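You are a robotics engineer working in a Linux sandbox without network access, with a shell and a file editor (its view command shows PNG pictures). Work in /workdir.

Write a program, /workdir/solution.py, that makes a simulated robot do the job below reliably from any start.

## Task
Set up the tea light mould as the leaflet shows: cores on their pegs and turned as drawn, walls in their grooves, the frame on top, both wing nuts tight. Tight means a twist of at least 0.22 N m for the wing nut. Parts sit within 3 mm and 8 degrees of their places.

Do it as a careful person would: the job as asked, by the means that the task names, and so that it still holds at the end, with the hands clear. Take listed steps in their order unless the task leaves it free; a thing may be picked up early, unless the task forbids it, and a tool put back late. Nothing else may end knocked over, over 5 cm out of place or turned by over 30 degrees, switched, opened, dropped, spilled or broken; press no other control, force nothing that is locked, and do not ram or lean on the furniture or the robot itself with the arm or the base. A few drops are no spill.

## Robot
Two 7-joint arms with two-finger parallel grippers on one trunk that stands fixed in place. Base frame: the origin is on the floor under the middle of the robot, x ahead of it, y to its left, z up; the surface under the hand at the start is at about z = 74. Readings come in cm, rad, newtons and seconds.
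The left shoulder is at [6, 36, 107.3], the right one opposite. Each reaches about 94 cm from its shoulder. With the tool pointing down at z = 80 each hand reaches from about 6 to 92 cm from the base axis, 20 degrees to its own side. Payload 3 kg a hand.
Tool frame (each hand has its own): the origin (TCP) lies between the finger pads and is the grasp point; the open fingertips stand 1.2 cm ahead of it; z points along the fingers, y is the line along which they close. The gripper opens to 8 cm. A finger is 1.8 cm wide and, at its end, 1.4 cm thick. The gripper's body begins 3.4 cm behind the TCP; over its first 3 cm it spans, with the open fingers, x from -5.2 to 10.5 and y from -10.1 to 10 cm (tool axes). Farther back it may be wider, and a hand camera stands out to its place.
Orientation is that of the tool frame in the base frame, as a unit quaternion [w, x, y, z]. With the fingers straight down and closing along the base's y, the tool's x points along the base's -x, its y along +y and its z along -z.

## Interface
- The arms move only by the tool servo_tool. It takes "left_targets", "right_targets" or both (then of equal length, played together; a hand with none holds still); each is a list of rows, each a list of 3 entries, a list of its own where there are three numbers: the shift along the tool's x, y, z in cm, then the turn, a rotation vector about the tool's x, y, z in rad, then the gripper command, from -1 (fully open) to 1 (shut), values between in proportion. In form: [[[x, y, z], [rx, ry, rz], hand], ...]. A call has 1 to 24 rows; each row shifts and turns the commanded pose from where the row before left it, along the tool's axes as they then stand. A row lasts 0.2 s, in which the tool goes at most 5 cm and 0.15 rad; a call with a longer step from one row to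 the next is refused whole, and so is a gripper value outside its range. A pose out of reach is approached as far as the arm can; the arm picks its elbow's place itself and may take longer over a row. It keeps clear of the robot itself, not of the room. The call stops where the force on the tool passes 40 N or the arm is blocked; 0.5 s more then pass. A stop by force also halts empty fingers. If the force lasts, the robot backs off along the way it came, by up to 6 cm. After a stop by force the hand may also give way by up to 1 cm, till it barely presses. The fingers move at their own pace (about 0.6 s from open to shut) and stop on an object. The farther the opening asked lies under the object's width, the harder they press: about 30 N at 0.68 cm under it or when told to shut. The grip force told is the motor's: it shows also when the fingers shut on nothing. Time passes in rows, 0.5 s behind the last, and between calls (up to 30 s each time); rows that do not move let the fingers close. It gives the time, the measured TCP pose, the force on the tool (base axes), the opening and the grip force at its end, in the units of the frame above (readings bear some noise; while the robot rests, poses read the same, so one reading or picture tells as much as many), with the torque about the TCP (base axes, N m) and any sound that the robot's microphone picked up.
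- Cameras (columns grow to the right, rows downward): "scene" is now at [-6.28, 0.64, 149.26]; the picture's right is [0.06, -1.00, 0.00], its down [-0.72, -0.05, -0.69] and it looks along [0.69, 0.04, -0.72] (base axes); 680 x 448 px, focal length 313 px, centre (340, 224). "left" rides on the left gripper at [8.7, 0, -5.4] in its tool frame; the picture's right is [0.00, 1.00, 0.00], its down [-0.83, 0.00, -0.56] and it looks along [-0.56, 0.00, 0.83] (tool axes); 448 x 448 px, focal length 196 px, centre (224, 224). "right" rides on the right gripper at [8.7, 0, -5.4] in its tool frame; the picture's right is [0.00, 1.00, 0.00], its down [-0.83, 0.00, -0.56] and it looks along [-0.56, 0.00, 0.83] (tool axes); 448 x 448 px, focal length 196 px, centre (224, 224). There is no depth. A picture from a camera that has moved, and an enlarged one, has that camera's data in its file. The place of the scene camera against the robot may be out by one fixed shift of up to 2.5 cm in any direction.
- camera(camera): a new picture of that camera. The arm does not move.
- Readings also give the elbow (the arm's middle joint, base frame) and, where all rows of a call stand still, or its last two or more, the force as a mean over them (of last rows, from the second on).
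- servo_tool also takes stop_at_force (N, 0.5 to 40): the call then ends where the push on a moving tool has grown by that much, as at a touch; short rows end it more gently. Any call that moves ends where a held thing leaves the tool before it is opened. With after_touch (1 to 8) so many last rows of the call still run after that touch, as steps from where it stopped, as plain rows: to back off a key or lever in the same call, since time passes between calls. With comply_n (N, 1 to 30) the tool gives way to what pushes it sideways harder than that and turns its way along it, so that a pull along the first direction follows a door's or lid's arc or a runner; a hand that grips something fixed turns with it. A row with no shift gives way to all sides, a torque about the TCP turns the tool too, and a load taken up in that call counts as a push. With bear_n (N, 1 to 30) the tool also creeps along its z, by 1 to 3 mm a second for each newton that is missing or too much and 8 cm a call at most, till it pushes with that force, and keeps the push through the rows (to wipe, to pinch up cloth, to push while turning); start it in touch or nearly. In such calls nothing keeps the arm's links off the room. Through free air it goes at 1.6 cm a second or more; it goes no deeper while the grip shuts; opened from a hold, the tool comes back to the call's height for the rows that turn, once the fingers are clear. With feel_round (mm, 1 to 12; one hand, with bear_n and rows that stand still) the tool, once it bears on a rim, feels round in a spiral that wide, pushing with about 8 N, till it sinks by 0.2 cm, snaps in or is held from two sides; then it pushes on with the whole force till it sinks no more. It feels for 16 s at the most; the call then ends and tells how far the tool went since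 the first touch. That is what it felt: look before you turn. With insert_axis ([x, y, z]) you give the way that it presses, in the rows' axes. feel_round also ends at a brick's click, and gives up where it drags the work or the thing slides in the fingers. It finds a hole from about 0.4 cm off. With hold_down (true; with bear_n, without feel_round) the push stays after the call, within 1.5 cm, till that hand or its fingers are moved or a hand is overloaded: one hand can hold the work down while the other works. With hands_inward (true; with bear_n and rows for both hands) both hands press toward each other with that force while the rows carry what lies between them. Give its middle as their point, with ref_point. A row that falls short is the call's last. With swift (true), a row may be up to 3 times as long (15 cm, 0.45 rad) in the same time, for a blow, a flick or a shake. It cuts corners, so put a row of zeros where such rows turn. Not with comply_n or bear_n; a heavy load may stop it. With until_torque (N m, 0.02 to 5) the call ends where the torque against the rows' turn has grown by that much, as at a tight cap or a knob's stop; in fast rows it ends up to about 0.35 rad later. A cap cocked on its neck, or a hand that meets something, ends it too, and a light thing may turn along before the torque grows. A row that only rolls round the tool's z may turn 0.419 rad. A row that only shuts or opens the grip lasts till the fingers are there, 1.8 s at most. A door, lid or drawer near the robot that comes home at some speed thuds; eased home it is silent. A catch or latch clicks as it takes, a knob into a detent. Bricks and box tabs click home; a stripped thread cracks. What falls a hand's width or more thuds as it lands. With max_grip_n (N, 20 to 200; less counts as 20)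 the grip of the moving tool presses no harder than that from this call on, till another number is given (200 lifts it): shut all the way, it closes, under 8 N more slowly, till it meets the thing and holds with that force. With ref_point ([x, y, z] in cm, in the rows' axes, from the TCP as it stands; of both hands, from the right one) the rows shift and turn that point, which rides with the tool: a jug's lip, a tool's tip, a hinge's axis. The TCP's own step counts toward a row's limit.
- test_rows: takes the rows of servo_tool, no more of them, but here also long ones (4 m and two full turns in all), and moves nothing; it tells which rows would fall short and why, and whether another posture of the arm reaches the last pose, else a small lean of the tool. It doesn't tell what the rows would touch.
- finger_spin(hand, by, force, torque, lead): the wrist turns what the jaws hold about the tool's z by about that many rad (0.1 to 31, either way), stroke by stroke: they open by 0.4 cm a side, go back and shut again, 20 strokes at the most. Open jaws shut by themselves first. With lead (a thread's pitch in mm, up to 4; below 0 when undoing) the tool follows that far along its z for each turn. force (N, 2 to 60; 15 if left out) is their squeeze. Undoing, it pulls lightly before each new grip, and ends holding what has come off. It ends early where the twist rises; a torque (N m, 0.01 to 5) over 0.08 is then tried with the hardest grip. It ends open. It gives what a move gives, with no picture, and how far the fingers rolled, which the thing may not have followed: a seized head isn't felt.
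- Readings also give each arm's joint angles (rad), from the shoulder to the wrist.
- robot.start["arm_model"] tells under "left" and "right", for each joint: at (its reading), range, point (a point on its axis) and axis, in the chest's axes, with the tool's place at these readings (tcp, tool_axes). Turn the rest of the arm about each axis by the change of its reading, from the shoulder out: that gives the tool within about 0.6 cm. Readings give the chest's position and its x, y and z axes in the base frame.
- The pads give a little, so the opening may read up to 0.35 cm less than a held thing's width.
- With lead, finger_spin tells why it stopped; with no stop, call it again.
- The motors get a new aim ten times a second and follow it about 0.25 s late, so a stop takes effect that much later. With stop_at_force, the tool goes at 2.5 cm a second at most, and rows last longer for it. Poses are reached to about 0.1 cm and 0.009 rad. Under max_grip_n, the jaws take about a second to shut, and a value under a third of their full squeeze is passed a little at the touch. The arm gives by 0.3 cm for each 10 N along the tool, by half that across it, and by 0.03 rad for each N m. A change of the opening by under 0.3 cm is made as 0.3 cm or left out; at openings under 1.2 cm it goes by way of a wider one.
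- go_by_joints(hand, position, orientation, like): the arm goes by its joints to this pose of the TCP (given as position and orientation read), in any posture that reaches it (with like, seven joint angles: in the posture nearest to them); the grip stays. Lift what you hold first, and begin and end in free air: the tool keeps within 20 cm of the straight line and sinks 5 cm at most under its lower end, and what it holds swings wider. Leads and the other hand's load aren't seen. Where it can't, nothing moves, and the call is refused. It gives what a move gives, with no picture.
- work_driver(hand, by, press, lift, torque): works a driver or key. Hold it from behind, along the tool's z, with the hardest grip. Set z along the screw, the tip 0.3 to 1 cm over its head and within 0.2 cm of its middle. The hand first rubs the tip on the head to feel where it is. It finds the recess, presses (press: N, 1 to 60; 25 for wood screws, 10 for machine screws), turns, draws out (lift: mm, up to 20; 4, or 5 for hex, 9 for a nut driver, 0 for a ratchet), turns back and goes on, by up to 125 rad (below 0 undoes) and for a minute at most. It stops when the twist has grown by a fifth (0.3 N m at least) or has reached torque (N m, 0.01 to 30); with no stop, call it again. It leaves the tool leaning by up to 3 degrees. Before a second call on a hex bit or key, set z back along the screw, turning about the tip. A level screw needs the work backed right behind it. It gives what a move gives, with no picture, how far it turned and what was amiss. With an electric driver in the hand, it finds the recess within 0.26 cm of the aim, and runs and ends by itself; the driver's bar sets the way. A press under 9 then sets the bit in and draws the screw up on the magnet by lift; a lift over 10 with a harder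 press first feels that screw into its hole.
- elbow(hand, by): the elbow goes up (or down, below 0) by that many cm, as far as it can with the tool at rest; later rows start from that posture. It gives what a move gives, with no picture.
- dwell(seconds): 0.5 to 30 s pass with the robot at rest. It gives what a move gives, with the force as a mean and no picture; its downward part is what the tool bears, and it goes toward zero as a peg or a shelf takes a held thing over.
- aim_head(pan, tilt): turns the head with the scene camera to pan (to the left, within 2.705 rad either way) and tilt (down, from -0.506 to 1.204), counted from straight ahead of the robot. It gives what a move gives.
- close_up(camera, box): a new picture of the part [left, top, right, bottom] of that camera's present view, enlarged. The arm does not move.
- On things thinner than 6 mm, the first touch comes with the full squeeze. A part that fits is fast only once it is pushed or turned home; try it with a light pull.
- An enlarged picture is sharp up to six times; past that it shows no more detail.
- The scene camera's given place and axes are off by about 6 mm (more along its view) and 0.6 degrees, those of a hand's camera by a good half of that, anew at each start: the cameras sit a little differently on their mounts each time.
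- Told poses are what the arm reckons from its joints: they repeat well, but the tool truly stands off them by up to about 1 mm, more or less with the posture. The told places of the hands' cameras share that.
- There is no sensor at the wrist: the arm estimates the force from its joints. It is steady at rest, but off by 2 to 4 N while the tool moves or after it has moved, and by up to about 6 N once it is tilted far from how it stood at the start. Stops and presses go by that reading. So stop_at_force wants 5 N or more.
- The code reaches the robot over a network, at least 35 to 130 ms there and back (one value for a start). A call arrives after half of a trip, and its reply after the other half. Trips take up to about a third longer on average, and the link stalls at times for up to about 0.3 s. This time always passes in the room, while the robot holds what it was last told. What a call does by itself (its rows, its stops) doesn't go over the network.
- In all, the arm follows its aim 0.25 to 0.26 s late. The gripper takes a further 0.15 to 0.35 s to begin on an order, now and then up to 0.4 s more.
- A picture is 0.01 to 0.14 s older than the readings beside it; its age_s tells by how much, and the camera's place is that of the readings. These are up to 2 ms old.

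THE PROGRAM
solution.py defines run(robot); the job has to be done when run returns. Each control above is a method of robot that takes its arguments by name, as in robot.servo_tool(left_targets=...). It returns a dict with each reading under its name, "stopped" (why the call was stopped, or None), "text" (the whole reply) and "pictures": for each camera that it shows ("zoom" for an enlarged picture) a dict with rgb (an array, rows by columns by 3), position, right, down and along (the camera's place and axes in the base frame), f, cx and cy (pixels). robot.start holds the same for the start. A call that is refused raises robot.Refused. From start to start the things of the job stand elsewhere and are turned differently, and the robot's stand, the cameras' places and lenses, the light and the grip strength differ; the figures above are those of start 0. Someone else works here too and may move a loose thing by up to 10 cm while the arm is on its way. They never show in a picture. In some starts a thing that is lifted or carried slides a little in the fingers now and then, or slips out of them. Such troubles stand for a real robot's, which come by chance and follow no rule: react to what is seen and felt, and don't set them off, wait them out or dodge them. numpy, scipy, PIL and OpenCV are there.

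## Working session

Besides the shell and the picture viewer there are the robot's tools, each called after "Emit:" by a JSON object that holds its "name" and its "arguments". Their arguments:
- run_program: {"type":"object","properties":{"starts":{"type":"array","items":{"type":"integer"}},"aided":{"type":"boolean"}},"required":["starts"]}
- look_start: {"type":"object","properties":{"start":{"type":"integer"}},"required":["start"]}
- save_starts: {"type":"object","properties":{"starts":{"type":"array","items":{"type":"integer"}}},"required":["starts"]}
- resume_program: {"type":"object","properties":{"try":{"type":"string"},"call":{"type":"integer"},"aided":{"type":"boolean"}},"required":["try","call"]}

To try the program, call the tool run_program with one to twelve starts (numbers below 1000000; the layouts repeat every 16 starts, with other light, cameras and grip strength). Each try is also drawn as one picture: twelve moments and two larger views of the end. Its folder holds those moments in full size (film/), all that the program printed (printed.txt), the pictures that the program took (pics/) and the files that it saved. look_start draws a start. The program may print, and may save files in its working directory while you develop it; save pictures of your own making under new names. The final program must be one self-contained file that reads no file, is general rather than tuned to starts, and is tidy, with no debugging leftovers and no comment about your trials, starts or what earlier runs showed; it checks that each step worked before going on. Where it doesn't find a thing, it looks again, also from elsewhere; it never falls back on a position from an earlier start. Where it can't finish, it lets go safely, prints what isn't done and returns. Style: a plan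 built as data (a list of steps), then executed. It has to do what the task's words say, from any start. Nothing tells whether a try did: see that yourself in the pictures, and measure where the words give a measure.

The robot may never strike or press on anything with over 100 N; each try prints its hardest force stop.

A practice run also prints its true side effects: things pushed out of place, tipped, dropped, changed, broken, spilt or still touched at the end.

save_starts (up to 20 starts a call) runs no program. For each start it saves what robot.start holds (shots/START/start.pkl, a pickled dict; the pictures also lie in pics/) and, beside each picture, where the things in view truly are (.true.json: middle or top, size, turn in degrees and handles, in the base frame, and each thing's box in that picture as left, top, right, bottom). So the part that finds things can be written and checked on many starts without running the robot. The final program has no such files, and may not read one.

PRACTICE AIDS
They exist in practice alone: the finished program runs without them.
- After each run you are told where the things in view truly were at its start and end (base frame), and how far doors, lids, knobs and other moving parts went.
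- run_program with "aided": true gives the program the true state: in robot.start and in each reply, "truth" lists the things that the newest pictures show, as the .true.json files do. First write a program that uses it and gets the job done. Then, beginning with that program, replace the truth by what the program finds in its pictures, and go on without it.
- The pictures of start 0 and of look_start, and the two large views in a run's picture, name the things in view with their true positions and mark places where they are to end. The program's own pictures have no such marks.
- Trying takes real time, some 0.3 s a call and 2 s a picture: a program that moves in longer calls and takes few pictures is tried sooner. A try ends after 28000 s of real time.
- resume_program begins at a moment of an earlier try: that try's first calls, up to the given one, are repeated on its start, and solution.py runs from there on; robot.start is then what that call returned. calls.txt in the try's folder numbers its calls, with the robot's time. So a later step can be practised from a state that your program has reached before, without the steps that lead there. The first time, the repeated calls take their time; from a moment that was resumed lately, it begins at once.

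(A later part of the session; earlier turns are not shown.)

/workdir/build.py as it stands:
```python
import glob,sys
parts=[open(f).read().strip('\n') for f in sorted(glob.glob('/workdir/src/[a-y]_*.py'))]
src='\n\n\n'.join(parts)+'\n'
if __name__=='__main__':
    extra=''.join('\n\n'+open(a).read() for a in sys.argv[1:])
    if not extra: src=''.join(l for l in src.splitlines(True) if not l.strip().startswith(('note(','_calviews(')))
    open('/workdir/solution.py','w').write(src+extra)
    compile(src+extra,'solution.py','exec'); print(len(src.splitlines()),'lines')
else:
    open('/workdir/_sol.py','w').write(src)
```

```bash
cd /workdir && python3 build.py && cp solution.py final_v5.py && rm -rf src_v5 && cp -r src src_v5 && md5sum solution.py && wc -l solution.py && grep -n -E "note\(|_calviews|pickle|open\(|truth|aided" solution.py; awk 'length>120{print FILENAME": "FNR}' solution.py; python3 -m pyflakes solution.py 2>&1 | head; python3 -c "import ast;ast.parse(open('solution.py').read())"; grep -n "#" solution.py | head -40; grep -n "print(" solution.py; cat src/y_plan.py; cat /tmp/chk.py | head -50
```

```text
2643 lines
58228fbc57040c4bd0d036a893ca0dab  solution.py
2643 solution.py
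python3.13: No module named pyflakes
15:# ---------------------------------------------------------------- poses (cm, rad)
99:# ---------------------------------------------------------------- solids
226:# ---------------------------------------------------------------- the hand (tool axes)
254:# ---------------------------------------------------------------- the parts
484:# ---------------------------------------------------------------- pictures
486:# Colours as (log red / green, log blue / green), in light and in shade.
646:# ---------------------------------------------------------------- fitting shapes to pictures
896:# ---------------------------------------------------------------- what stands where
1124:# ---------------------------------------------------------------- the arms
1127:# Balls that hold an arm: share of the way from elbow to wrist, offset towards the trunk, radius.
1168:    # ------------------------------------------------------------ readings
1195:    # ------------------------------------------------------------ the model
1265:    # ------------------------------------------------------------ moving
1372:    # ------------------------------------------------------------ looking
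1388:# ---------------------------------------------------------------- planning
1496:    # ------------------------------------------------------------ ways
1600:    # ------------------------------------------------------------ grasps and places
1846:# ---------------------------------------------------------------- the work
1864:    # ------------------------------------------------------------ going about
1900:    # ------------------------------------------------------------ finding things
2099:    # ------------------------------------------------------------ handling
2314:    # ------------------------------------------------------------ the nuts
2381:    # ------------------------------------------------------------ keeping order
2487:# ---------------------------------------------------------------- the plan
2637:            print(f"Trouble: {trouble}.")
2643:    print("Not done: " + "; ".join(undone) + "." if undone else "The mould is set up.")
# ---------------------------------------------------------------- the plan


class Reach:
    """The base comes nearer, by so many cm at most, till each hand gets at one of the given steps' places."""

    kind = None

    def __init__(self, words, seats, most):
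        self.words, self.seats, self.most = words, seats, most

    def done(self, job):
        return job.in_reach

    def advance(self, job):
        job.draw_nearer(self)


class Fit:
    """A part goes down into its place on the base; entry is how deep it is guided on that way.

    way_in holds (x, y, height over the entry, turn about x, turn about y), and trials the offsets at
    which that way is tried; touch is the force that ends it. If the part catches, the presses follow,
    each with the shifts by which it rubs along x and its way of feeling. From the height slides the
    part finds home alone; shortfalls are the heights to let it go at. proof is the share of its edges
    that a look must find in place.
    """

    most_tilt, most_offset, best_width = 0.85, np.inf, FULL_GAP
    way_in = [(0, 0, 0.4, 0, 0), (0, 0, -0.4, 0, 0)]
    trials = [(0, 0), *circle(0.15, 5)]
    touch, presses = 6, [((), {}), ((), {"feel_round": 3})]
    slides, shortfalls, proof = 0.5, (0, 0.15, 0.3), 0.5

    def __init__(self, words, kind, place, entry, heading=0.0):
        self.words, self.kind, self.entry = words, kind, entry
        self.place = pose(place, turn(heading * Z))
        self.turns, self.touches = kind.fits, [kind]

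    def accepts(self, world, at):
        """Whether a part at the pose sits in this place, turned as drawn."""
        turns = self.kind.fits if len(self.kind.variants) <= 2 else self.kind.alike
        return mismatch(self.kind, at, world.base.pose @ self.place, turns) < 0.35

    def done(self, job):
        return self in job.fitted

    def advance(self, job):
        job.bring(self)


class Stand(Fit):
    """A long wall dips one end into its groove, draws it to the groove's end and lowers the other."""

    way_in = [(0.45, 0, 0.9, 0, -0.06), (0.45, 0, 0.2, 0, -0.06), (-0.15, 0, 0.2, 0, -0.06), (-0.15, 0, -0.3, 0, 0)]
    trials = [(0, 0), (0, 0.1), (0, -0.1), (-0.2, 0), (0, 0.2), (0, -0.2)]
    touch, presses = 10, [([0.05] * 10 + [-0.05] * 3 + [0] * 3, {})]
    slides, shortfalls, proof = 0.05, (0,), 0.76

    def __init__(self, words, y):
        super().__init__(words, WALL, (0, y, 1.1), entry=0.5, heading=np.pi * (y > 0))


class Slide(Fit):
    """A cross wall enters its grooves one corner after the other, since the long walls tip easily."""

    best_width = 2.0
    way_in = [(0, 0.16, 0.8, 0.13, 0), (0, 0.16, 0, 0.13, 0), (0, -0.16, 0, 0.13, 0), (0, -0.16, -0.45, 0, 0),
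              (0, 0, -0.5, 0, 0)]
    trials = [(0, 0), (0.1, 0), (-0.1, 0), (0.2, 0), (-0.2, 0), (0, 0.1), (0, -0.1)]
    presses = []
    slides, shortfalls, proof = 2.6, (1.2, 1.6, 2.0), 0.58

    def __init__(self, words, x):
        super().__init__(words, CROSS, (x, 0, BASE_TOP), entry=4.0)
        self.touches = [CROSS, WALL]


class Cover(Fit):
    """The frame goes over both studs."""

    presses = [((), {"feel_round": 4})]
    slides, shortfalls, proof = 1.3, (0, 0.5, 1.0), 0.7

    def __init__(self, words):
        super().__init__(words, FRAME, (0, 0, 5.6), entry=2.4)


class Screw(Fit):
    """A nut goes onto its stud, held on its axis at any heading."""

    most_tilt, most_offset = 0.12, 0.25
    presses = [((), {"feel_round": 3})]
    slides, shortfalls, proof = 0.22, (0,), 0.62

    def __init__(self, words, x):
        super().__init__(words, NUT, (x, 0, 7.3), entry=0.7)
        self.turns = pose(R=turn(np.outer(np.arange(12) * np.pi / 6, Z)))

    def accepts(self, world, at):
        off = at[:3, 3] - world.seat(self)[:3, 3]
        return np.linalg.norm(off[:2]) < 0.25 and off[2] < 0.35 and at[2, 2] > 0.98


class Tighten:
    """The nuts of the given steps are screwed down; the torque leaves a margin for its rough reading."""

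    kind = None

    def __init__(self, words, seats, torque):
        self.words, self.seats, self.torque = words, seats, torque

    def done(self, job):
        return job.tight

    def advance(self, job):
        job.tighten(self)


NUTS = [Screw("first wing nut on its stud", -STUD_X), Screw("second wing nut on its stud", STUD_X)]
PLAN = [
    Reach("base within reach of both hands", NUTS, most=3.5),
    Fit("star core on its peg", STAR, (-6, 0, BASE_TOP), entry=1.0),
    Fit("heart core on its peg", HEART, (0, 0, BASE_TOP), entry=1.0),
    Fit("hexagon core on its peg", HEXAGON, (6, 0, BASE_TOP), entry=1.0),
    Stand("back wall in its groove", 3.1),
    Stand("front wall in its groove", -3.1),
    Slide("second cross wall in its grooves", -3),
    Slide("third cross wall in its grooves", 3),
    Slide("first cross wall in its grooves", -9),
    Slide("fourth cross wall in its grooves", 9),
    Cover("frame on top"),
    *NUTS,
    Tighten("both wing nuts tight", NUTS, torque=0.7),
]
MOST_MOVES, MOST_DOUBT = 110, 24


def run(robot):
    job, most_fitted = Job(robot), 0
    for _ in range(MOST_MOVES):
        try:
            job.catch_up()
            step = next((s for s in PLAN if not s.done(job)), None)
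            if step is None:
                break
            if len(job.fitted) > most_fitted:
                most_fitted, job.doubt = len(job.fitted), 0.0
            step.advance(job)
        except (Trouble, robot.Refused, ValueError, IndexError) as trouble:
            print(f"Trouble: {trouble}.")
            job.suspect(trouble)
        if job.doubt > MOST_DOUBT:
            break
    job.withdraw()
    undone = [step.words for step in PLAN if not step.done(job)]
    print("Not done: " + "; ".join(undone) + "." if undone else "The mould is set up.")
import numpy as np
# order: base, star, heart, hexagon, 2 walls, 4 cross, frame, 2 nuts (x y z yaw), copied from the reported end states
D={
400:"76.5 15.0 78.8 -91|76.7 21.0 77.7 -90|76.5 15.0 77.7 -91|76.4 9.0 77.7 89|79.6 15.0 78.1 90|73.4 15.0 78.1 -90|76.4 12.0 78.4 -90|76.6 24.0 78.4 89|76.4 6.0 78.4 -90|76.5 18.0 78.4 90|76.5 15.0 80.9 90|76.4 3.1 82.4 0|76.6 26.9 82.4 0",
401:"51.2 9.8 78.8 -90|51.4 15.8 77.7 -90|51.2 9.8 77.7 -90|51.2 3.8 77.7 -90|54.3 9.8 78.1 90|48.1 9.8 78.1 -90|51.3 12.8 78.4 -90|51.2 0.8 78.4 90|51.2 6.8 78.4 -90|51.3 18.8 78.4 -90|51.2 9.8 80.9 -90|51.2 -2.1 82.4 0|51.2 21.7 82.4 0",
403:"54.7 3.2 78.8 -91|54.9 9.2 77.7 -91|54.7 3.2 77.7 -91|54.6 -2.9 77.7 89|57.8 3.1 78.1 89|51.6 3.2 78.1 -91|54.6 -5.9 78.4 -91|54.9 12.2 78.4 89|54.8 6.2 78.4 -91|54.7 0.2 78.4 -91|54.7 3.1 80.9 -91|54.6 -8.7 82.4 0|54.9 15.1 82.4 0",
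404:"60.3 8.5 78.8 -88|60.3 14.5 77.7 -88|60.4 8.4 77.7 -88|60.6 2.5 77.7 -88|63.4 8.5 78.1 92|57.2 8.3 78.1 -88|60.0 17.4 78.4 92|60.2 11.4 78.4 92|60.6 -0.6 78.4 -88|60.5 5.5 78.4 92|60.3 8.4 80.9 -88|59.9 20.4 82.4 0|60.8 -3.4 82.4 0",
405:"65.6 0.0 78.8 -91|65.8 6.0 77.7 -90|65.5 0.0 77.7 -91|65.5 -6.0 77.7 -91|62.4 0.1 78.1 -91|68.6 0.0 78.1 89|65.7 9.0 78.4 -91|65.6 3.0 78.4 89|65.5 -2.9 78.4 89|65.4 -9.0 78.4 -91|65.5 0.0 80.9 -91|65.7 11.9 82.4 0|65.4 -11.9 82.4 0",
407:"56.2 4.9 78.8 -92|56.5 10.9 77.7 -92|56.2 4.9 77.7 -92|55.9 -1.1 77.7 88|59.3 4.8 78.1 88|53.1 5.0 78.1 -92|56.1 1.9 78.4 -92|56.3 7.9 78.4 88|56.5 13.9 78.4 -92|55.8 -4.1 78.4 -92|56.1 4.8 80.9 -92|56.6 16.8 82.4 0|55.7 -7.0 82.4 0",
408:"52.8 4.0 78.8 -94|53.4 10.0 77.7 -94|52.8 4.0 77.7 -94|52.5 -2.0 77.7 86|49.7 4.2 78.1 -94|55.9 3.8 78.1 86|52.7 1.0 78.4 -93|53.4 13.0 78.4 87|53.1 7.0 78.4 87|52.3 -4.9 78.4 87|52.9 4.0 80.9 -94|52.1 -7.9 82.4 0|53.6 15.9 82.4 0",
409:"60.4 7.9 78.8 63|57.6 2.7 77.7 63|60.4 8.0 77.7 63|63.1 13.3 77.7 -117|63.2 6.6 78.1 63|57.6 9.3 78.1 -117|56.3 -0.1 78.4 -116|59.0 5.2 78.4 64|64.4 16.0 78.4 64|61.7 10.6 78.4 -116|60.3 7.9 80.9 -117|55.0 -2.7 82.4 0|65.7 18.6 82.4 0",
411:"68.8 0.1 78.8 -84|68.3 6.0 77.7 -84|68.8 0.0 77.7 -85|69.4 -5.9 77.7 96|65.7 -0.3 78.1 -84|71.9 0.3 78.1 96|69.1 -2.9 78.4 -84|68.4 3.0 78.4 -84|69.8 -8.9 78.4 96|67.8 9.0 78.4 -85|68.7 0.0 80.9 -84|70.0 -11.8 82.4 0|67.5 11.9 82.4 0",
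413:"53.8 -3.3 78.8 -83|53.2 2.6 77.7 -83|53.8 -3.4 77.7 -83|54.5 -9.3 77.7 97|56.8 -2.9 78.1 97|50.7 -3.7 78.1 -83|54.9 -12.3 78.4 -83|53.4 -0.4 78.4 97|54.1 -6.3 78.4 -83|52.7 5.6 78.4 97|53.7 -3.4 80.9 -83|55.2 -15.1 82.4 0|52.3 8.5 82.4 0",
414:"47.1 -9.2 78.8 87|46.6 -15.2 77.7 87|47.2 -9.2 77.7 87|47.5 -3.2 77.7 87|50.3 -9.3 78.1 87|44.1 -9.0 78.1 -93|46.6 -18.2 78.4 -93|47.0 -12.2 78.4 -93|47.4 -6.2 78.4 87|47.7 -0.2 78.4 87|47.1 -9.2 80.9 -93|46.4 -21.1 82.4 0|47.8 2.7 82.4 0",
415:"61.5 4.2 78.8 -91|61.9 10.2 77.7 -91|61.6 4.2 77.7 -92|61.4 -1.8 77.7 88|64.6 4.1 78.1 89|58.4 4.3 78.1 -91|61.5 1.2 78.4 89|61.3 -4.8 78.4 -91|61.6 7.2 78.4 -91|61.8 13.2 78.4 -91|61.6 4.2 80.9 -91|61.8 16.1 82.4 0|61.2 -7.7 82.4 0"}
seats=[[(-6,.165,77.75,0)],[(0,0,77.75,0)],[(6,0,77.75,0)]]+[[(0,3.1,78.15,180),(0,-3.1,78.15,0)]]*2+[[(x,0,78.4,0) for x in(-9,-3,3,9)]]*4+[[(0,0,80.9,0)]]+[[(x,0,82.42,0) for x in(-11.95,11.95)]]*2
sym=[360,360,180,360,360,180,180,180,180,180,None,None]
for s,t in D.items():
    r=np.array([p.split() for p in t.split('|')],float); b=r[0]; a=np.radians(b[3]); R=np.array([[np.cos(a),np.sin(a)],[-np.sin(a),np.cos(a)]])
    dm=am=0; used=set()
    for i,(p,ss,m) in enumerate(zip(r[1:],seats,sym)):
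        l=np.r_[R@(p[:2]-b[:2]),p[2]]; q=min(ss,key=lambda q:np.linalg.norm(l-q[:3])); used.add(q)
        dm=max(dm,np.linalg.norm(l-q[:3]))
        if m: am=max(am,abs((p[3]-b[3]-q[3]+m/2)%m-m/2))
    print(s,'seats filled',len(used),'worst offset %.1f mm'%(10*dm),'worst turn %.0f deg'%am)
```

Emit:
{"name": "run_program", "arguments": {"starts": [704,705,706,707,708,710,711,712,714,716,717,719]}}

```text
start 704: the program ran to its end; ended at 1725 s after 1191 calls; force stops 0; side effects: none; picture: runs/058_start704/film.png
truly, at the start (base frame, cm): mould base middle [76.6, 14.8, 78.8], turned -89.0 degrees; star core middle [56.2, -14.4, 76.1], turned -103.0 degrees; heart core middle [65.1, 6.3, 76.1], turned 27.0 degrees; hexagon core middle [47.6, -16.0, 76.1], turned -161.0 degrees; grooved wall middle [72.4, 41.7, 77.0], turned 21.0 degrees; grooved wall middle [72.8, -30.7, 77.0], turned -60.0 degrees; cross wall middle [51.8, 5.0, 76.8], turned -179.0 degrees; cross wall middle [51.0, 45.6, 76.8], turned 55.0 degrees; cross wall middle [68.8, -0.5, 76.8], turned 19.0 degrees; cross wall middle [71.7, -6.7, 76.8], turned -91.0 degrees; clamp frame middle [55.7, 16.1, 75.3], turned -5.0 degrees; wing nut middle [45.7, 35.8, 75.5], turned -167.0 degrees; wing nut middle [60.6, -20.1, 75.5], turned 19.0 degrees; work board middle [63.3, 10.0, 74.4], turned -89.0 degrees
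truly, at the end (base frame, cm): mould base middle [73.6, 13.3, 78.8], turned -90.0 degrees; star core middle [73.7, 19.3, 77.7], turned -90.0 degrees; heart core middle [73.6, 13.3, 77.7], turned -91.0 degrees; hexagon core middle [73.6, 7.3, 77.7], turned -90.0 degrees; grooved wall middle [76.7, 13.3, 78.1], turned 90.0 degrees; grooved wall middle [70.5, 13.3, 78.1], turned -90.0 degrees; cross wall middle [73.7, 10.3, 78.4], turned -90.0 degrees; cross wall middle [73.6, 22.3, 78.4], turned 90.0 degrees; cross wall middle [73.7, 16.3, 78.4], turned 90.0 degrees; cross wall middle [73.7, 4.3, 78.4], turned -90.0 degrees; clamp frame middle [73.6, 13.3, 80.9], turned 90.0 degrees; wing nut middle [73.6, 25.2, 82.4], turned -127.0 degrees; wing nut middle [73.7, 1.4, 82.4], turned 91.0 degrees
Trouble: the heart core slipped out of the fingers.
The mould is set up.

start 705: the program ran to its end; ended at 1790 s after 1216 calls; force stops 0; side effects: none; picture: runs/058_start705/film.png
truly, at the start (base frame, cm): mould base middle [51.2, 9.9, 78.8], turned -90.0 degrees; star core middle [60.6, 5.6, 76.1], turned -142.0 degrees; heart core middle [53.3, 38.5, 76.1], turned 87.0 degrees; hexagon core middle [54.2, -33.3, 75.3], turned -141.0 degrees; grooved wall middle [38.7, 44.6, 77.0], turned -53.0 degrees; grooved wall middle [39.9, -24.5, 77.0], turned 149.0 degrees; cross wall middle [59.3, 27.3, 76.8], turned 150.0 degrees; cross wall middle [33.1, 31.4, 76.6], turned -69.0 degrees; cross wall middle [56.0, -12.8, 76.8], turned -36.0 degrees; cross wall middle [43.8, -11.6, 76.8], turned -162.0 degrees; clamp frame middle [39.4, 9.8, 75.3], turned -90.0 degrees; wing nut middle [49.1, 50.0, 75.5], turned -30.0 degrees; wing nut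 middle [67.4, 1.8, 75.5], turned 110.0 degrees; work board middle [51.2, 9.9, 74.4], turned -90.0 degrees; mould leaflet middle [84.7, 6.1, 87.3], turned -96.0 degrees
truly, at the end (base frame, cm): mould base middle [47.5, 25.6, 78.8], turned -106.0 degrees; star core middle [49.4, 31.4, 77.7], turned -106.0 degrees; heart core middle [47.5, 25.6, 77.7], turned -106.0 degrees; hexagon core middle [45.8, 19.9, 77.7], turned -106.0 degrees; grooved wall middle [50.5, 24.8, 78.1], turned 74.0 degrees; grooved wall middle [44.5, 26.5, 78.1], turned -106.0 degrees; cross wall middle [48.3, 28.6, 78.4], turned 74.0 degrees; cross wall middle [45.0, 17.0, 78.4], turned -106.0 degrees; cross wall middle [50.1, 34.3, 78.4], turned 74.0 degrees; cross wall middle [46.7, 22.8, 78.4], turned 74.0 degrees; clamp frame middle [47.5, 25.7, 80.9], turned 74.0 degrees; wing nut middle [50.9, 37.0, 82.4], turned -164.0 degrees; wing nut middle [44.2, 14.2, 82.4], turned 171.0 degrees
Trouble: the mould base is not where it was.
Trouble: the wing nut is not where it was.
The mould is set up.

start 706: the program ran to its end; ended at 1631 s after 1098 calls; force stops 0; side effects: none; picture: runs/058_start706/film.png
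truly, at the start (base frame, cm): mould base middle [51.6, 0.7, 78.8], turned -89.0 degrees; star core middle [38.9, -34.3, 76.1], turned 137.0 degrees; heart core middle [56.4, 40.6, 76.1], turned 89.0 degrees; hexagon core middle [45.3, -36.9, 76.1], turned 8.0 degrees; grooved wall middle [64.6, 15.3, 77.0], turned -55.0 degrees; grooved wall middle [59.0, -40.2, 77.0], turned 105.0 degrees; cross wall middle [30.8, 20.7, 74.5], turned -157.0 degrees; cross wall middle [61.6, 35.6, 76.8], turned -150.0 degrees; cross wall middle [61.8, -20.5, 76.8], turned 144.0 degrees; cross wall middle [66.5, -10.7, 76.8], turned 144.0 degrees; clamp frame middle [39.8, 0.6, 75.3], turned -89.0 degrees; wing nut middle [44.5, 25.0, 75.5], turned -64.0 degrees; wing nut middle [50.1, -41.8, 74.6], turned -44.0 degrees; work board middle [51.6, 0.7, 74.4], turned -89.0 degrees; mould leaflet middle [84.5, -10.5, 87.3], turned -85.0 degrees
truly, at the end (base frame, cm): mould base middle [51.6, 0.3, 78.8], turned -90.0 degrees; star core middle [51.8, 6.3, 77.7], turned -90.0 degrees; heart core middle [51.6, 0.3, 77.7], turned -91.0 degrees; hexagon core middle [51.6, -5.6, 77.7], turned -90.0 degrees; grooved wall middle [54.7, 0.3, 78.1], turned 90.0 degrees; grooved wall middle [48.5, 0.3, 78.1], turned -90.0 degrees; cross wall middle [51.6, -8.7, 78.4], turned 91.0 degrees; cross wall middle [51.6, 9.3, 78.4], turned 90.0 degrees; cross wall middle [51.6, 3.3, 78.4], turned -90.0 degrees; cross wall middle [51.6, -2.7, 78.4], turned 90.0 degrees; clamp frame middle [51.6, 0.3, 80.9], turned -90.0 degrees; wing nut middle [51.6, 12.2, 82.4], turned -56.0 degrees; wing nut middle [51.5, -11.6, 82.4], turned 57.0 degrees
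Trouble: the wing nut slipped out of the fingers.
The mould is set up.

start 707: the program ran to its end; ended at 2016 s after 1412 calls; force stops 0; side effects: none; picture: runs/058_start707/film.png
truly, at the start (base frame, cm): mould base middle [54.8, 3.0, 78.8], turned -90.0 degrees; star core middle [65.2, -0.7, 76.1], turned -21.0 degrees; heart core middle [66.1, 20.0, 76.1], turned -89.0 degrees; hexagon core middle [42.6, -21.6, 76.1], turned 159.0 degrees; grooved wall middle [49.0, 41.9, 77.0], turned 144.0 degrees; grooved wall middle [56.5, -37.1, 77.0], turned 19.0 degrees; cross wall middle [61.0, 37.6, 76.8], turned -149.0 degrees; cross wall middle [58.1, 21.5, 76.8], turned 105.0 degrees; cross wall middle [49.6, -15.2, 76.8], turned -35.0 degrees; cross wall middle [70.0, -6.1, 76.8], turned -88.0 degrees; clamp frame middle [43.0, 2.9, 75.3], turned -90.0 degrees; wing nut middle [66.1, 29.5, 75.5], turned 1.0 degrees; wing nut middle [57.9, -17.5, 75.5], turned -121.0 degrees; work board middle [54.8, 3.0, 74.4], turned -90.0 degrees; mould leaflet middle [91.9, 9.3, 87.3], turned -100.0 degrees
truly, at the end (base frame, cm): mould base middle [54.9, 3.0, 78.8], turned -90.0 degrees; star core middle [55.0, 9.0, 77.7], turned -90.0 degrees; heart core middle [54.9, 3.0, 77.7], turned -90.0 degrees; hexagon core middle [54.9, -3.0, 77.7], turned -90.0 degrees; grooved wall middle [58.0, 3.0, 78.1], turned 90.0 degrees; grooved wall middle [51.8, 3.0, 78.1], turned -90.0 degrees; cross wall middle [54.9, -6.1, 78.4], turned 90.0 degrees; cross wall middle [54.9, 0.0, 78.4], turned 90.0 degrees; cross wall middle [54.9, 6.0, 78.4], turned 90.0 degrees; cross wall middle [54.9, 12.0, 78.4], turned 90.0 degrees; clamp frame middle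 [54.9, 2.9, 80.9], turned -90.0 degrees; wing nut middle [54.9, -8.9, 82.4], turned -94.0 degrees; wing nut middle [54.9, 14.9, 82.4], turned 88.0 degrees
Trouble: the grooved wall is not in its place.
Trouble: the grooved wall is not in its place.
Trouble: the grooved wall is not in its place.
The mould is set up.

start 708: the program ran to its end; ended at 1876 s after 1267 calls; force stops 0; side effects: none; picture: runs/058_start708/film.png
truly, at the start (base frame, cm): mould base middle [60.3, 8.6, 78.8], turned -88.0 degrees; star core middle [69.2, -29.4, 76.1], turned 158.0 degrees; heart core middle [76.4, 16.1, 76.1], turned -68.0 degrees; hexagon core middle [41.5, -7.2, 75.3], turned 91.0 degrees; grooved wall middle [67.3, 27.6, 77.0], turned 173.0 degrees; grooved wall middle [47.0, -27.5, 77.0], turned -92.0 degrees; cross wall middle [55.2, 34.0, 76.8], turned -16.0 degrees; cross wall middle [68.7, 18.5, 76.8], turned -143.0 degrees; cross wall middle [80.0, -15.0, 76.5], turned -114.0 degrees; cross wall middle [58.9, -17.2, 76.8], turned -170.0 degrees; clamp frame middle [48.5, 8.2, 75.3], turned -88.0 degrees; wing nut middle [68.3, 9.8, 75.5], turned 58.0 degrees; wing nut middle [63.3, -14.5, 75.5], turned 4.0 degrees; work board middle [60.3, 8.6, 74.4], turned -88.0 degrees
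truly, at the end (base frame, cm): mould base middle [60.3, 8.7, 78.8], turned -88.0 degrees; star core middle [60.3, 14.7, 77.7], turned -88.0 degrees; heart core middle [60.3, 8.7, 77.7], turned -88.0 degrees; hexagon core middle [60.5, 2.7, 77.7], turned -88.0 degrees; grooved wall middle [63.4, 8.8, 78.1], turned 92.0 degrees; grooved wall middle [57.2, 8.6, 78.1], turned -88.0 degrees; cross wall middle [60.4, 5.7, 78.4], turned -88.0 degrees; cross wall middle [60.3, 11.7, 78.4], turned -88.0 degrees; cross wall middle [60.6, -0.3, 78.4], turned -88.0 degrees; cross wall middle [60.1, 17.7, 78.4], turned 92.0 degrees; clamp frame middle [60.3, 8.7, 80.9], turned -88.0 degrees; wing nut middle [60.7, -3.2, 82.4], turned 40.0 degrees; wing nut middle [59.9, 20.6, 82.4], turned -61.0 degrees
Trouble: the wing nut slipped out of the fingers.
Trouble: the wing nut slipped out of the fingers.
Trouble: the wing nut slipped out of the fingers.
Trouble: the wing nut slipped out of the fingers.
Trouble: no clear way for the right arm.
The mould is set up.

start 710: the program ran to its end; ended at 3205 s after 2146 calls; force stops 1, the hardest at 40 N; side effects: none; picture: runs/058_start710/film.png
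truly, at the start (base frame, cm): mould base middle [48.3, 3.3, 78.8], turned -89.0 degrees; star core middle [63.9, 1.6, 76.1], turned -6.0 degrees; heart core middle [57.8, 25.8, 76.1], turned -61.0 degrees; hexagon core middle [27.3, -6.9, 75.3], turned 85.0 degrees; grooved wall middle [49.8, 34.9, 77.0], turned 1.0 degrees; grooved wall middle [55.9, -27.1, 77.0], turned 172.0 degrees; cross wall middle [46.4, 40.5, 76.8], turned 109.0 degrees; cross wall middle [34.7, 38.1, 76.8], turned -48.0 degrees; cross wall middle [38.4, -31.2, 76.8], turned -69.0 degrees; cross wall middle [28.8, -14.2, 74.5], turned 6.0 degrees; clamp frame middle [36.5, 3.1, 75.3], turned -89.0 degrees; wing nut middle [61.1, 19.6, 75.5], turned -102.0 degrees; wing nut middle [59.8, 10.7, 75.5], turned 125.0 degrees; work board middle [48.3, 3.3, 74.4], turned -89.0 degrees; mould leaflet middle [78.9, 1.9, 87.3], turned -90.0 degrees
truly, at the end (base frame, cm): mould base middle [48.2, 3.2, 78.8], turned -90.0 degrees; star core middle [48.4, 9.3, 77.7], turned -90.0 degrees; heart core middle [48.2, 3.2, 77.7], turned -90.0 degrees; hexagon core middle [48.2, -2.8, 77.7], turned 90.0 degrees; grooved wall middle [45.1, 3.3, 78.1], turned -90.0 degrees; grooved wall middle [51.3, 3.2, 78.1], turned 90.0 degrees; cross wall middle [48.3, 12.2, 78.4], turned -91.0 degrees; cross wall middle [48.2, 0.2, 78.4], turned -90.0 degrees; cross wall middle [48.3, 6.2, 78.4], turned -90.0 degrees; cross wall middle [48.2, -5.8, 78.4], turned -90.0 degrees; clamp frame middle [48.2, 3.2, 80.9], turned 90.0 degrees; wing nut middle [48.3, 15.1, 82.4], turned 118.0 degrees; wing nut middle [48.1, -8.7, 82.4], turned 29.0 degrees
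Trouble: the grooved wall slipped out of the fingers.
Trouble: the grooved wall is not in its place.
Trouble: the wing nut is not where it was.
Trouble: the wing nut slipped out of the fingers.
Trouble: the wing nut slipped out of the fingers.
The mould is set up.

start 711: the program ran to its end; ended at 1663 s after 1134 calls; force stops 0; side effects: none; picture: runs/058_start711/film.png
truly, at the start (base frame, cm): mould base middle [56.2, 4.9, 78.8], turned -92.0 degrees; star core middle [38.9, -14.7, 76.1], turned -155.0 degrees; heart core middle [64.4, 44.1, 76.1], turned 151.0 degrees; hexagon core middle [64.0, -14.0, 76.1], turned 128.0 degrees; grooved wall middle [64.3, 30.8, 77.0], turned -162.0 degrees; grooved wall middle [59.1, -25.0, 77.0], turned 15.0 degrees; cross wall middle [72.1, 4.6, 76.8], turned -120.0 degrees; cross wall middle [64.5, 21.4, 76.8], turned -6.0 degrees; cross wall middle [72.1, -11.3, 76.8], turned -64.0 degrees; cross wall middle [75.0, -4.2, 74.9], turned 179.0 degrees; clamp frame middle [44.4, 5.2, 75.3], turned -92.0 degrees; wing nut middle [72.9, 14.3, 75.5], turned -99.0 degrees; wing nut middle [42.6, -29.1, 75.5], turned -85.0 degrees; work board middle [56.2, 4.9, 74.4], turned -92.0 degrees; mould leaflet middle [91.9, 12.1, 87.3], turned -103.0 degrees
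truly, at the end (base frame, cm): mould base middle [56.1, 5.1, 78.8], turned -93.0 degrees; star core middle [56.6, 11.0, 77.7], turned -93.0 degrees; heart core middle [56.2, 5.1, 77.7], turned -93.0 degrees; hexagon core middle [55.9, -1.0, 77.7], turned 87.0 degrees; grooved wall middle [59.2, 4.9, 78.1], turned 87.0 degrees; grooved wall middle [53.1, 5.3, 78.1], turned -93.0 degrees; cross wall middle [56.0, 2.1, 78.4], turned 87.0 degrees; cross wall middle [56.3, 8.1, 78.4], turned 87.0 degrees; cross wall middle [56.6, 14.1, 78.4], turned -93.0 degrees; cross wall middle [55.7, -3.9, 78.4], turned 87.0 degrees; clamp frame middle [56.1, 5.0, 80.9], turned -93.0 degrees; wing nut middle [56.7, 17.0, 82.4], turned 179.0 degrees; wing nut middle [55.6, -6.8, 82.4], turned -98.0 degrees
Trouble: the grooved wall is not in its place.
The mould is set up.

start 712: the program ran to its end; ended at 2236 s after 1425 calls; force stops 0; side effects: none; picture: runs/058_start712/film.png
truly, at the start (base frame, cm): mould base middle [52.9, 4.3, 78.8], turned -93.0 degrees; star core middle [34.1, -11.8, 75.9], turned 153.0 degrees; heart core middle [51.8, 23.9, 76.1], turned -133.0 degrees; hexagon core middle [56.1, -33.6, 76.1], turned -129.0 degrees; grooved wall middle [63.5, 17.8, 77.0], turned -85.0 degrees; grooved wall middle [48.0, -27.9, 77.0], turned -79.0 degrees; cross wall middle [61.0, 31.0, 76.8], turned 71.0 degrees; cross wall middle [53.2, 41.9, 76.8], turned -151.0 degrees; cross wall middle [58.4, -16.7, 76.8], turned -14.0 degrees; cross wall middle [35.8, -21.6, 76.8], turned 24.0 degrees; clamp frame middle [41.1, 4.9, 75.3], turned -93.0 degrees; wing nut middle [39.2, 38.4, 75.5], turned -40.0 degrees; wing nut middle [67.1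, -1.5, 75.5], turned -85.0 degrees; work board middle [52.9, 4.3, 74.4], turned -93.0 degrees; mould leaflet middle [85.2, -9.5, 87.3], turned -95.0 degrees
truly, at the end (base frame, cm): mould base middle [52.8, 4.2, 78.8], turned -94.0 degrees; star core middle [53.4, 10.2, 77.7], turned -93.0 degrees; heart core middle [52.8, 4.2, 77.7], turned -94.0 degrees; hexagon core middle [52.4, -1.7, 77.7], turned 86.0 degrees; grooved wall middle [49.8, 4.5, 78.1], turned -94.0 degrees; grooved wall middle [55.9, 4.1, 78.1], turned 86.0 degrees; cross wall middle [52.7, 1.3, 78.4], turned 86.0 degrees; cross wall middle [53.5, 13.3, 78.4], turned -94.0 degrees; cross wall middle [53.1, 7.3, 78.4], turned 86.0 degrees; cross wall middle [52.3, -4.7, 78.4], turned 86.0 degrees; clamp frame middle [52.9, 4.2, 80.9], turned -94.0 degrees; wing nut middle [53.6, 16.1, 82.4], turned 59.0 degrees; wing nut middle [52.0, -7.6, 82.4], turned 178.0 degrees
Trouble: the hexagon core slipped out of the fingers.
Trouble: the hexagon core slipped out of the fingers.
Trouble: the hexagon core is not where it was.
Trouble: the wing nut is not where it was.
Trouble: the wing nut is not where it was.
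Trouble: the wing nut is not where it was.
Trouble: the wing nut is not where it was.
Trouble: the wing nut slipped out of the fingers.
The mould is set up.

start 714: the program ran to its end; ended at 2499 s after 1683 calls; force stops 0; side effects: none; picture: runs/058_start714/film.png
truly, at the start (base frame, cm): mould base middle [65.8, 17.2, 78.8], turned 113.0 degrees; star core middle [51.5, -6.7, 76.1], turned 166.0 degrees; heart core middle [42.6, 38.5, 76.1], turned 46.0 degrees; hexagon core middle [57.4, -17.9, 76.1], turned 85.0 degrees; grooved wall middle [57.2, 42.8, 77.0], turned 4.0 degrees; grooved wall middle [71.0, -24.0, 77.0], turned -120.0 degrees; cross wall middle [50.3, 50.0, 76.8], turned 124.0 degrees; cross wall middle [58.7, 49.4, 76.8], turned -146.0 degrees; cross wall middle [65.5, -3.4, 76.8], turned 178.0 degrees; cross wall middle [40.0, -19.5, 76.0], turned -10.0 degrees; clamp frame middle [43.6, 13.3, 75.3], turned -99.0 degrees; wing nut middle [42.0, 43.5, 75.5], turned -167.0 degrees; wing nut middle [58.0, -24.3, 75.5], turned 41.0 degrees; work board middle [57.3, 11.3, 74.4], turned -86.0 degrees; mould leaflet middle [92.1, 3.7, 87.3], turned -92.0 degrees
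truly, at the end (base frame, cm): mould base middle [65.7, 17.2, 78.8], turned 112.0 degrees; star core middle [67.9, 11.6, 77.7], turned 112.0 degrees; heart core middle [65.7, 17.2, 77.7], turned 112.0 degrees; hexagon core middle [63.5, 22.7, 77.7], turned 112.0 degrees; grooved wall middle [62.8, 16.1, 78.1], turned -68.0 degrees; grooved wall middle [68.6, 18.3, 78.1], turned -68.0 degrees; cross wall middle [64.6, 20.0, 78.4], turned -69.0 degrees; cross wall middle [66.8, 14.4, 78.4], turned 112.0 degrees; cross wall middle [69.1, 8.9, 78.4], turned -68.0 degrees; cross wall middle [62.3, 25.6, 78.4], turned -69.0 degrees; clamp frame middle [65.7, 17.2, 80.9], turned -68.0 degrees; wing nut middle [61.3, 28.2, 82.4], turned 34.0 degrees; wing nut middle [70.2, 6.2, 82.4], turned -169.0 degrees
Trouble: the star core is not where it was.
Trouble: the grooved wall is not in its place.
Trouble: the grooved wall is not in its place.
Trouble: a wing nut is not down on the frame.
The mould is set up.

start 716: the program ran to its end; ended at 1554 s after 1036 calls; force stops 0; side effects: none; picture: runs/058_start716/film.png
truly, at the start (base frame, cm): mould base middle [51.8, 10.8, 78.8], turned -86.0 degrees; star core middle [38.6, -13.1, 76.1], turned 5.0 degrees; heart core middle [49.0, 28.3, 76.1], turned 118.0 degrees; hexagon core middle [52.8, -31.3, 75.9], turned 43.0 degrees; grooved wall middle [44.5, 42.2, 77.0], turned -177.0 degrees; grooved wall middle [59.5, -9.7, 77.0], turned 17.0 degrees; cross wall middle [61.2, 37.1, 76.8], turned -46.0 degrees; cross wall middle [61.1, 52.0, 76.8], turned 132.0 degrees; cross wall middle [67.6, 10.2, 76.8], turned 160.0 degrees; cross wall middle [62.2, 2.7, 76.8], turned 63.0 degrees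; clamp frame middle [40.0, 10.1, 75.3], turned -86.0 degrees; wing nut middle [35.0, 36.4, 75.5], turned 34.0 degrees; wing nut middle [63.5, -16.0, 75.5], turned -133.0 degrees; work board middle [51.8, 10.8, 74.4], turned -86.0 degrees; mould leaflet middle [87.2, 18.0, 87.3], turned -86.0 degrees
truly, at the end (base frame, cm): mould base middle [51.7, 11.1, 78.8], turned -87.0 degrees; star core middle [51.6, 17.1, 77.7], turned -88.0 degrees; heart core middle [51.7, 11.1, 77.7], turned -87.0 degrees; hexagon core middle [52.0, 5.1, 77.7], turned 93.0 degrees; grooved wall middle [48.6, 10.9, 78.1], turned -87.0 degrees; grooved wall middle [54.9, 11.2, 78.1], turned 93.0 degrees; cross wall middle [51.6, 14.1, 78.4], turned -87.0 degrees; cross wall middle [52.2, 2.1, 78.4], turned -87.0 degrees; cross wall middle [51.3, 20.1, 78.4], turned 93.0 degrees; cross wall middle [51.9, 8.1, 78.4], turned 93.0 degrees; clamp frame middle [51.7, 11.0, 80.9], turned -87.0 degrees; wing nut middle [52.3, -0.8, 82.4], turned 58.0 degrees; wing nut middle [51.2, 23.0, 82.4], turned 126.0 degrees
Trouble: the cross wall slipped out of the fingers.
The mould is set up.

start 717: the program ran to its end; ended at 1569 s after 1036 calls; force stops 0; side effects: none; picture: runs/058_start717/film.png
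truly, at the start (base frame, cm): mould base middle [53.7, -3.1, 78.8], turned -82.0 degrees; star core middle [50.7, -38.1, 76.1], turned 69.0 degrees; heart core middle [33.6, 29.2, 76.1], turned -10.0 degrees; hexagon core middle [63.2, -26.2, 76.1], turned 0.0 degrees; grooved wall middle [47.3, 36.6, 77.0], turned -32.0 degrees; grooved wall middle [43.8, -40.3, 77.0], turned -78.0 degrees; cross wall middle [64.3, 20.9, 76.8], turned 14.0 degrees; cross wall middle [53.8, 18.2, 76.8], turned -149.0 degrees; cross wall middle [65.7, -12.8, 76.8], turned 43.0 degrees; cross wall middle [56.8, -27.7, 76.8], turned -69.0 degrees; clamp frame middle [37.4, 5.2, 75.3], turned -97.0 degrees; wing nut middle [47.9, 21.8, 75.5], turned -115.0 degrees; wing nut middle [66.4, -21.6, 75.5], turned 176.0 degrees; work board middle [50.1, 0.2, 74.4], turned -90.0 degrees; mould leaflet middle [86.5, 9.2, 87.3], turned -77.0 degrees
truly, at the end (base frame, cm): mould base middle [53.7, -3.1, 78.8], turned -83.0 degrees; star core middle [53.1, 2.9, 77.7], turned -83.0 degrees; heart core middle [53.7, -3.1, 77.7], turned -83.0 degrees; hexagon core middle [54.4, -9.1, 77.7], turned -83.0 degrees; grooved wall middle [56.8, -2.8, 78.1], turned 97.0 degrees; grooved wall middle [50.6, -3.5, 78.1], turned -83.0 degrees; cross wall middle [54.8, -12.1, 78.4], turned 97.0 degrees; cross wall middle [54.1, -6.1, 78.4], turned -83.0 degrees; cross wall middle [53.3, -0.1, 78.4], turned 97.0 degrees; cross wall middle [52.5, 5.8, 78.4], turned -83.0 degrees; clamp frame middle [53.6, -3.1, 80.9], turned -83.0 degrees; wing nut middle [52.2, 8.7, 82.4], turned 26.0 degrees; wing nut middle [55.1, -14.9, 82.4], turned -170.0 degrees
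Trouble: the wing nut slipped out of the fingers.
The mould is set up.

start 719: the program ran to its end; ended at 1964 s after 1349 calls; force stops 0; side effects: none; picture: runs/058_start719/film.png
truly, at the start (base frame, cm): mould base middle [61.6, 4.3, 78.8], turned -92.0 degrees; star core middle [44.5, -26.2, 76.1], turned 20.0 degrees; heart core middle [62.9, 43.0, 76.1], turned 148.0 degrees; hexagon core middle [57.1, -19.6, 76.1], turned -65.0 degrees; grooved wall middle [71.2, 30.0, 77.0], turned -165.0 degrees; grooved wall middle [62.8, -35.8, 77.0], turned 103.0 degrees; cross wall middle [71.5, 2.5, 76.8], turned -177.0 degrees; cross wall middle [78.0, 0.5, 76.8], turned -8.0 degrees; cross wall middle [74.0, -6.9, 76.8], turned -120.0 degrees; cross wall middle [73.3, -30.1, 76.8], turned 37.0 degrees; clamp frame middle [49.8, 4.7, 75.3], turned -92.0 degrees; wing nut middle [54.1, 27.8, 75.5], turned 53.0 degrees; wing nut middle [79.1, -15.8, 74.7], turned 157.0 degrees; work board middle [61.6, 4.3, 74.4], turned -92.0 degrees; mould leaflet middle [94.3, 7.9, 87.3], turned -93.0 degrees
truly, at the end (base frame, cm): mould base middle [61.5, 4.5, 78.8], turned -93.0 degrees; star core middle [61.9, 10.5, 77.7], turned -93.0 degrees; heart core middle [61.5, 4.5, 77.7], turned -93.0 degrees; hexagon core middle [61.2, -1.5, 77.7], turned 87.0 degrees; grooved wall middle [64.6, 4.4, 78.1], turned 87.0 degrees; grooved wall middle [58.4, 4.6, 78.1], turned -93.0 degrees; cross wall middle [61.4, 1.5, 78.4], turned 88.0 degrees; cross wall middle [61.1, -4.5, 78.4], turned -92.0 degrees; cross wall middle [61.7, 7.5, 78.4], turned -92.0 degrees; cross wall middle [61.9, 13.5, 78.4], turned 88.0 degrees; clamp frame middle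 [61.5, 4.5, 80.9], turned -93.0 degrees; wing nut middle [62.0, 16.4, 82.4], turned 144.0 degrees; wing nut middle [61.0, -7.4, 82.4], turned -31.0 degrees
The mould is set up.
```

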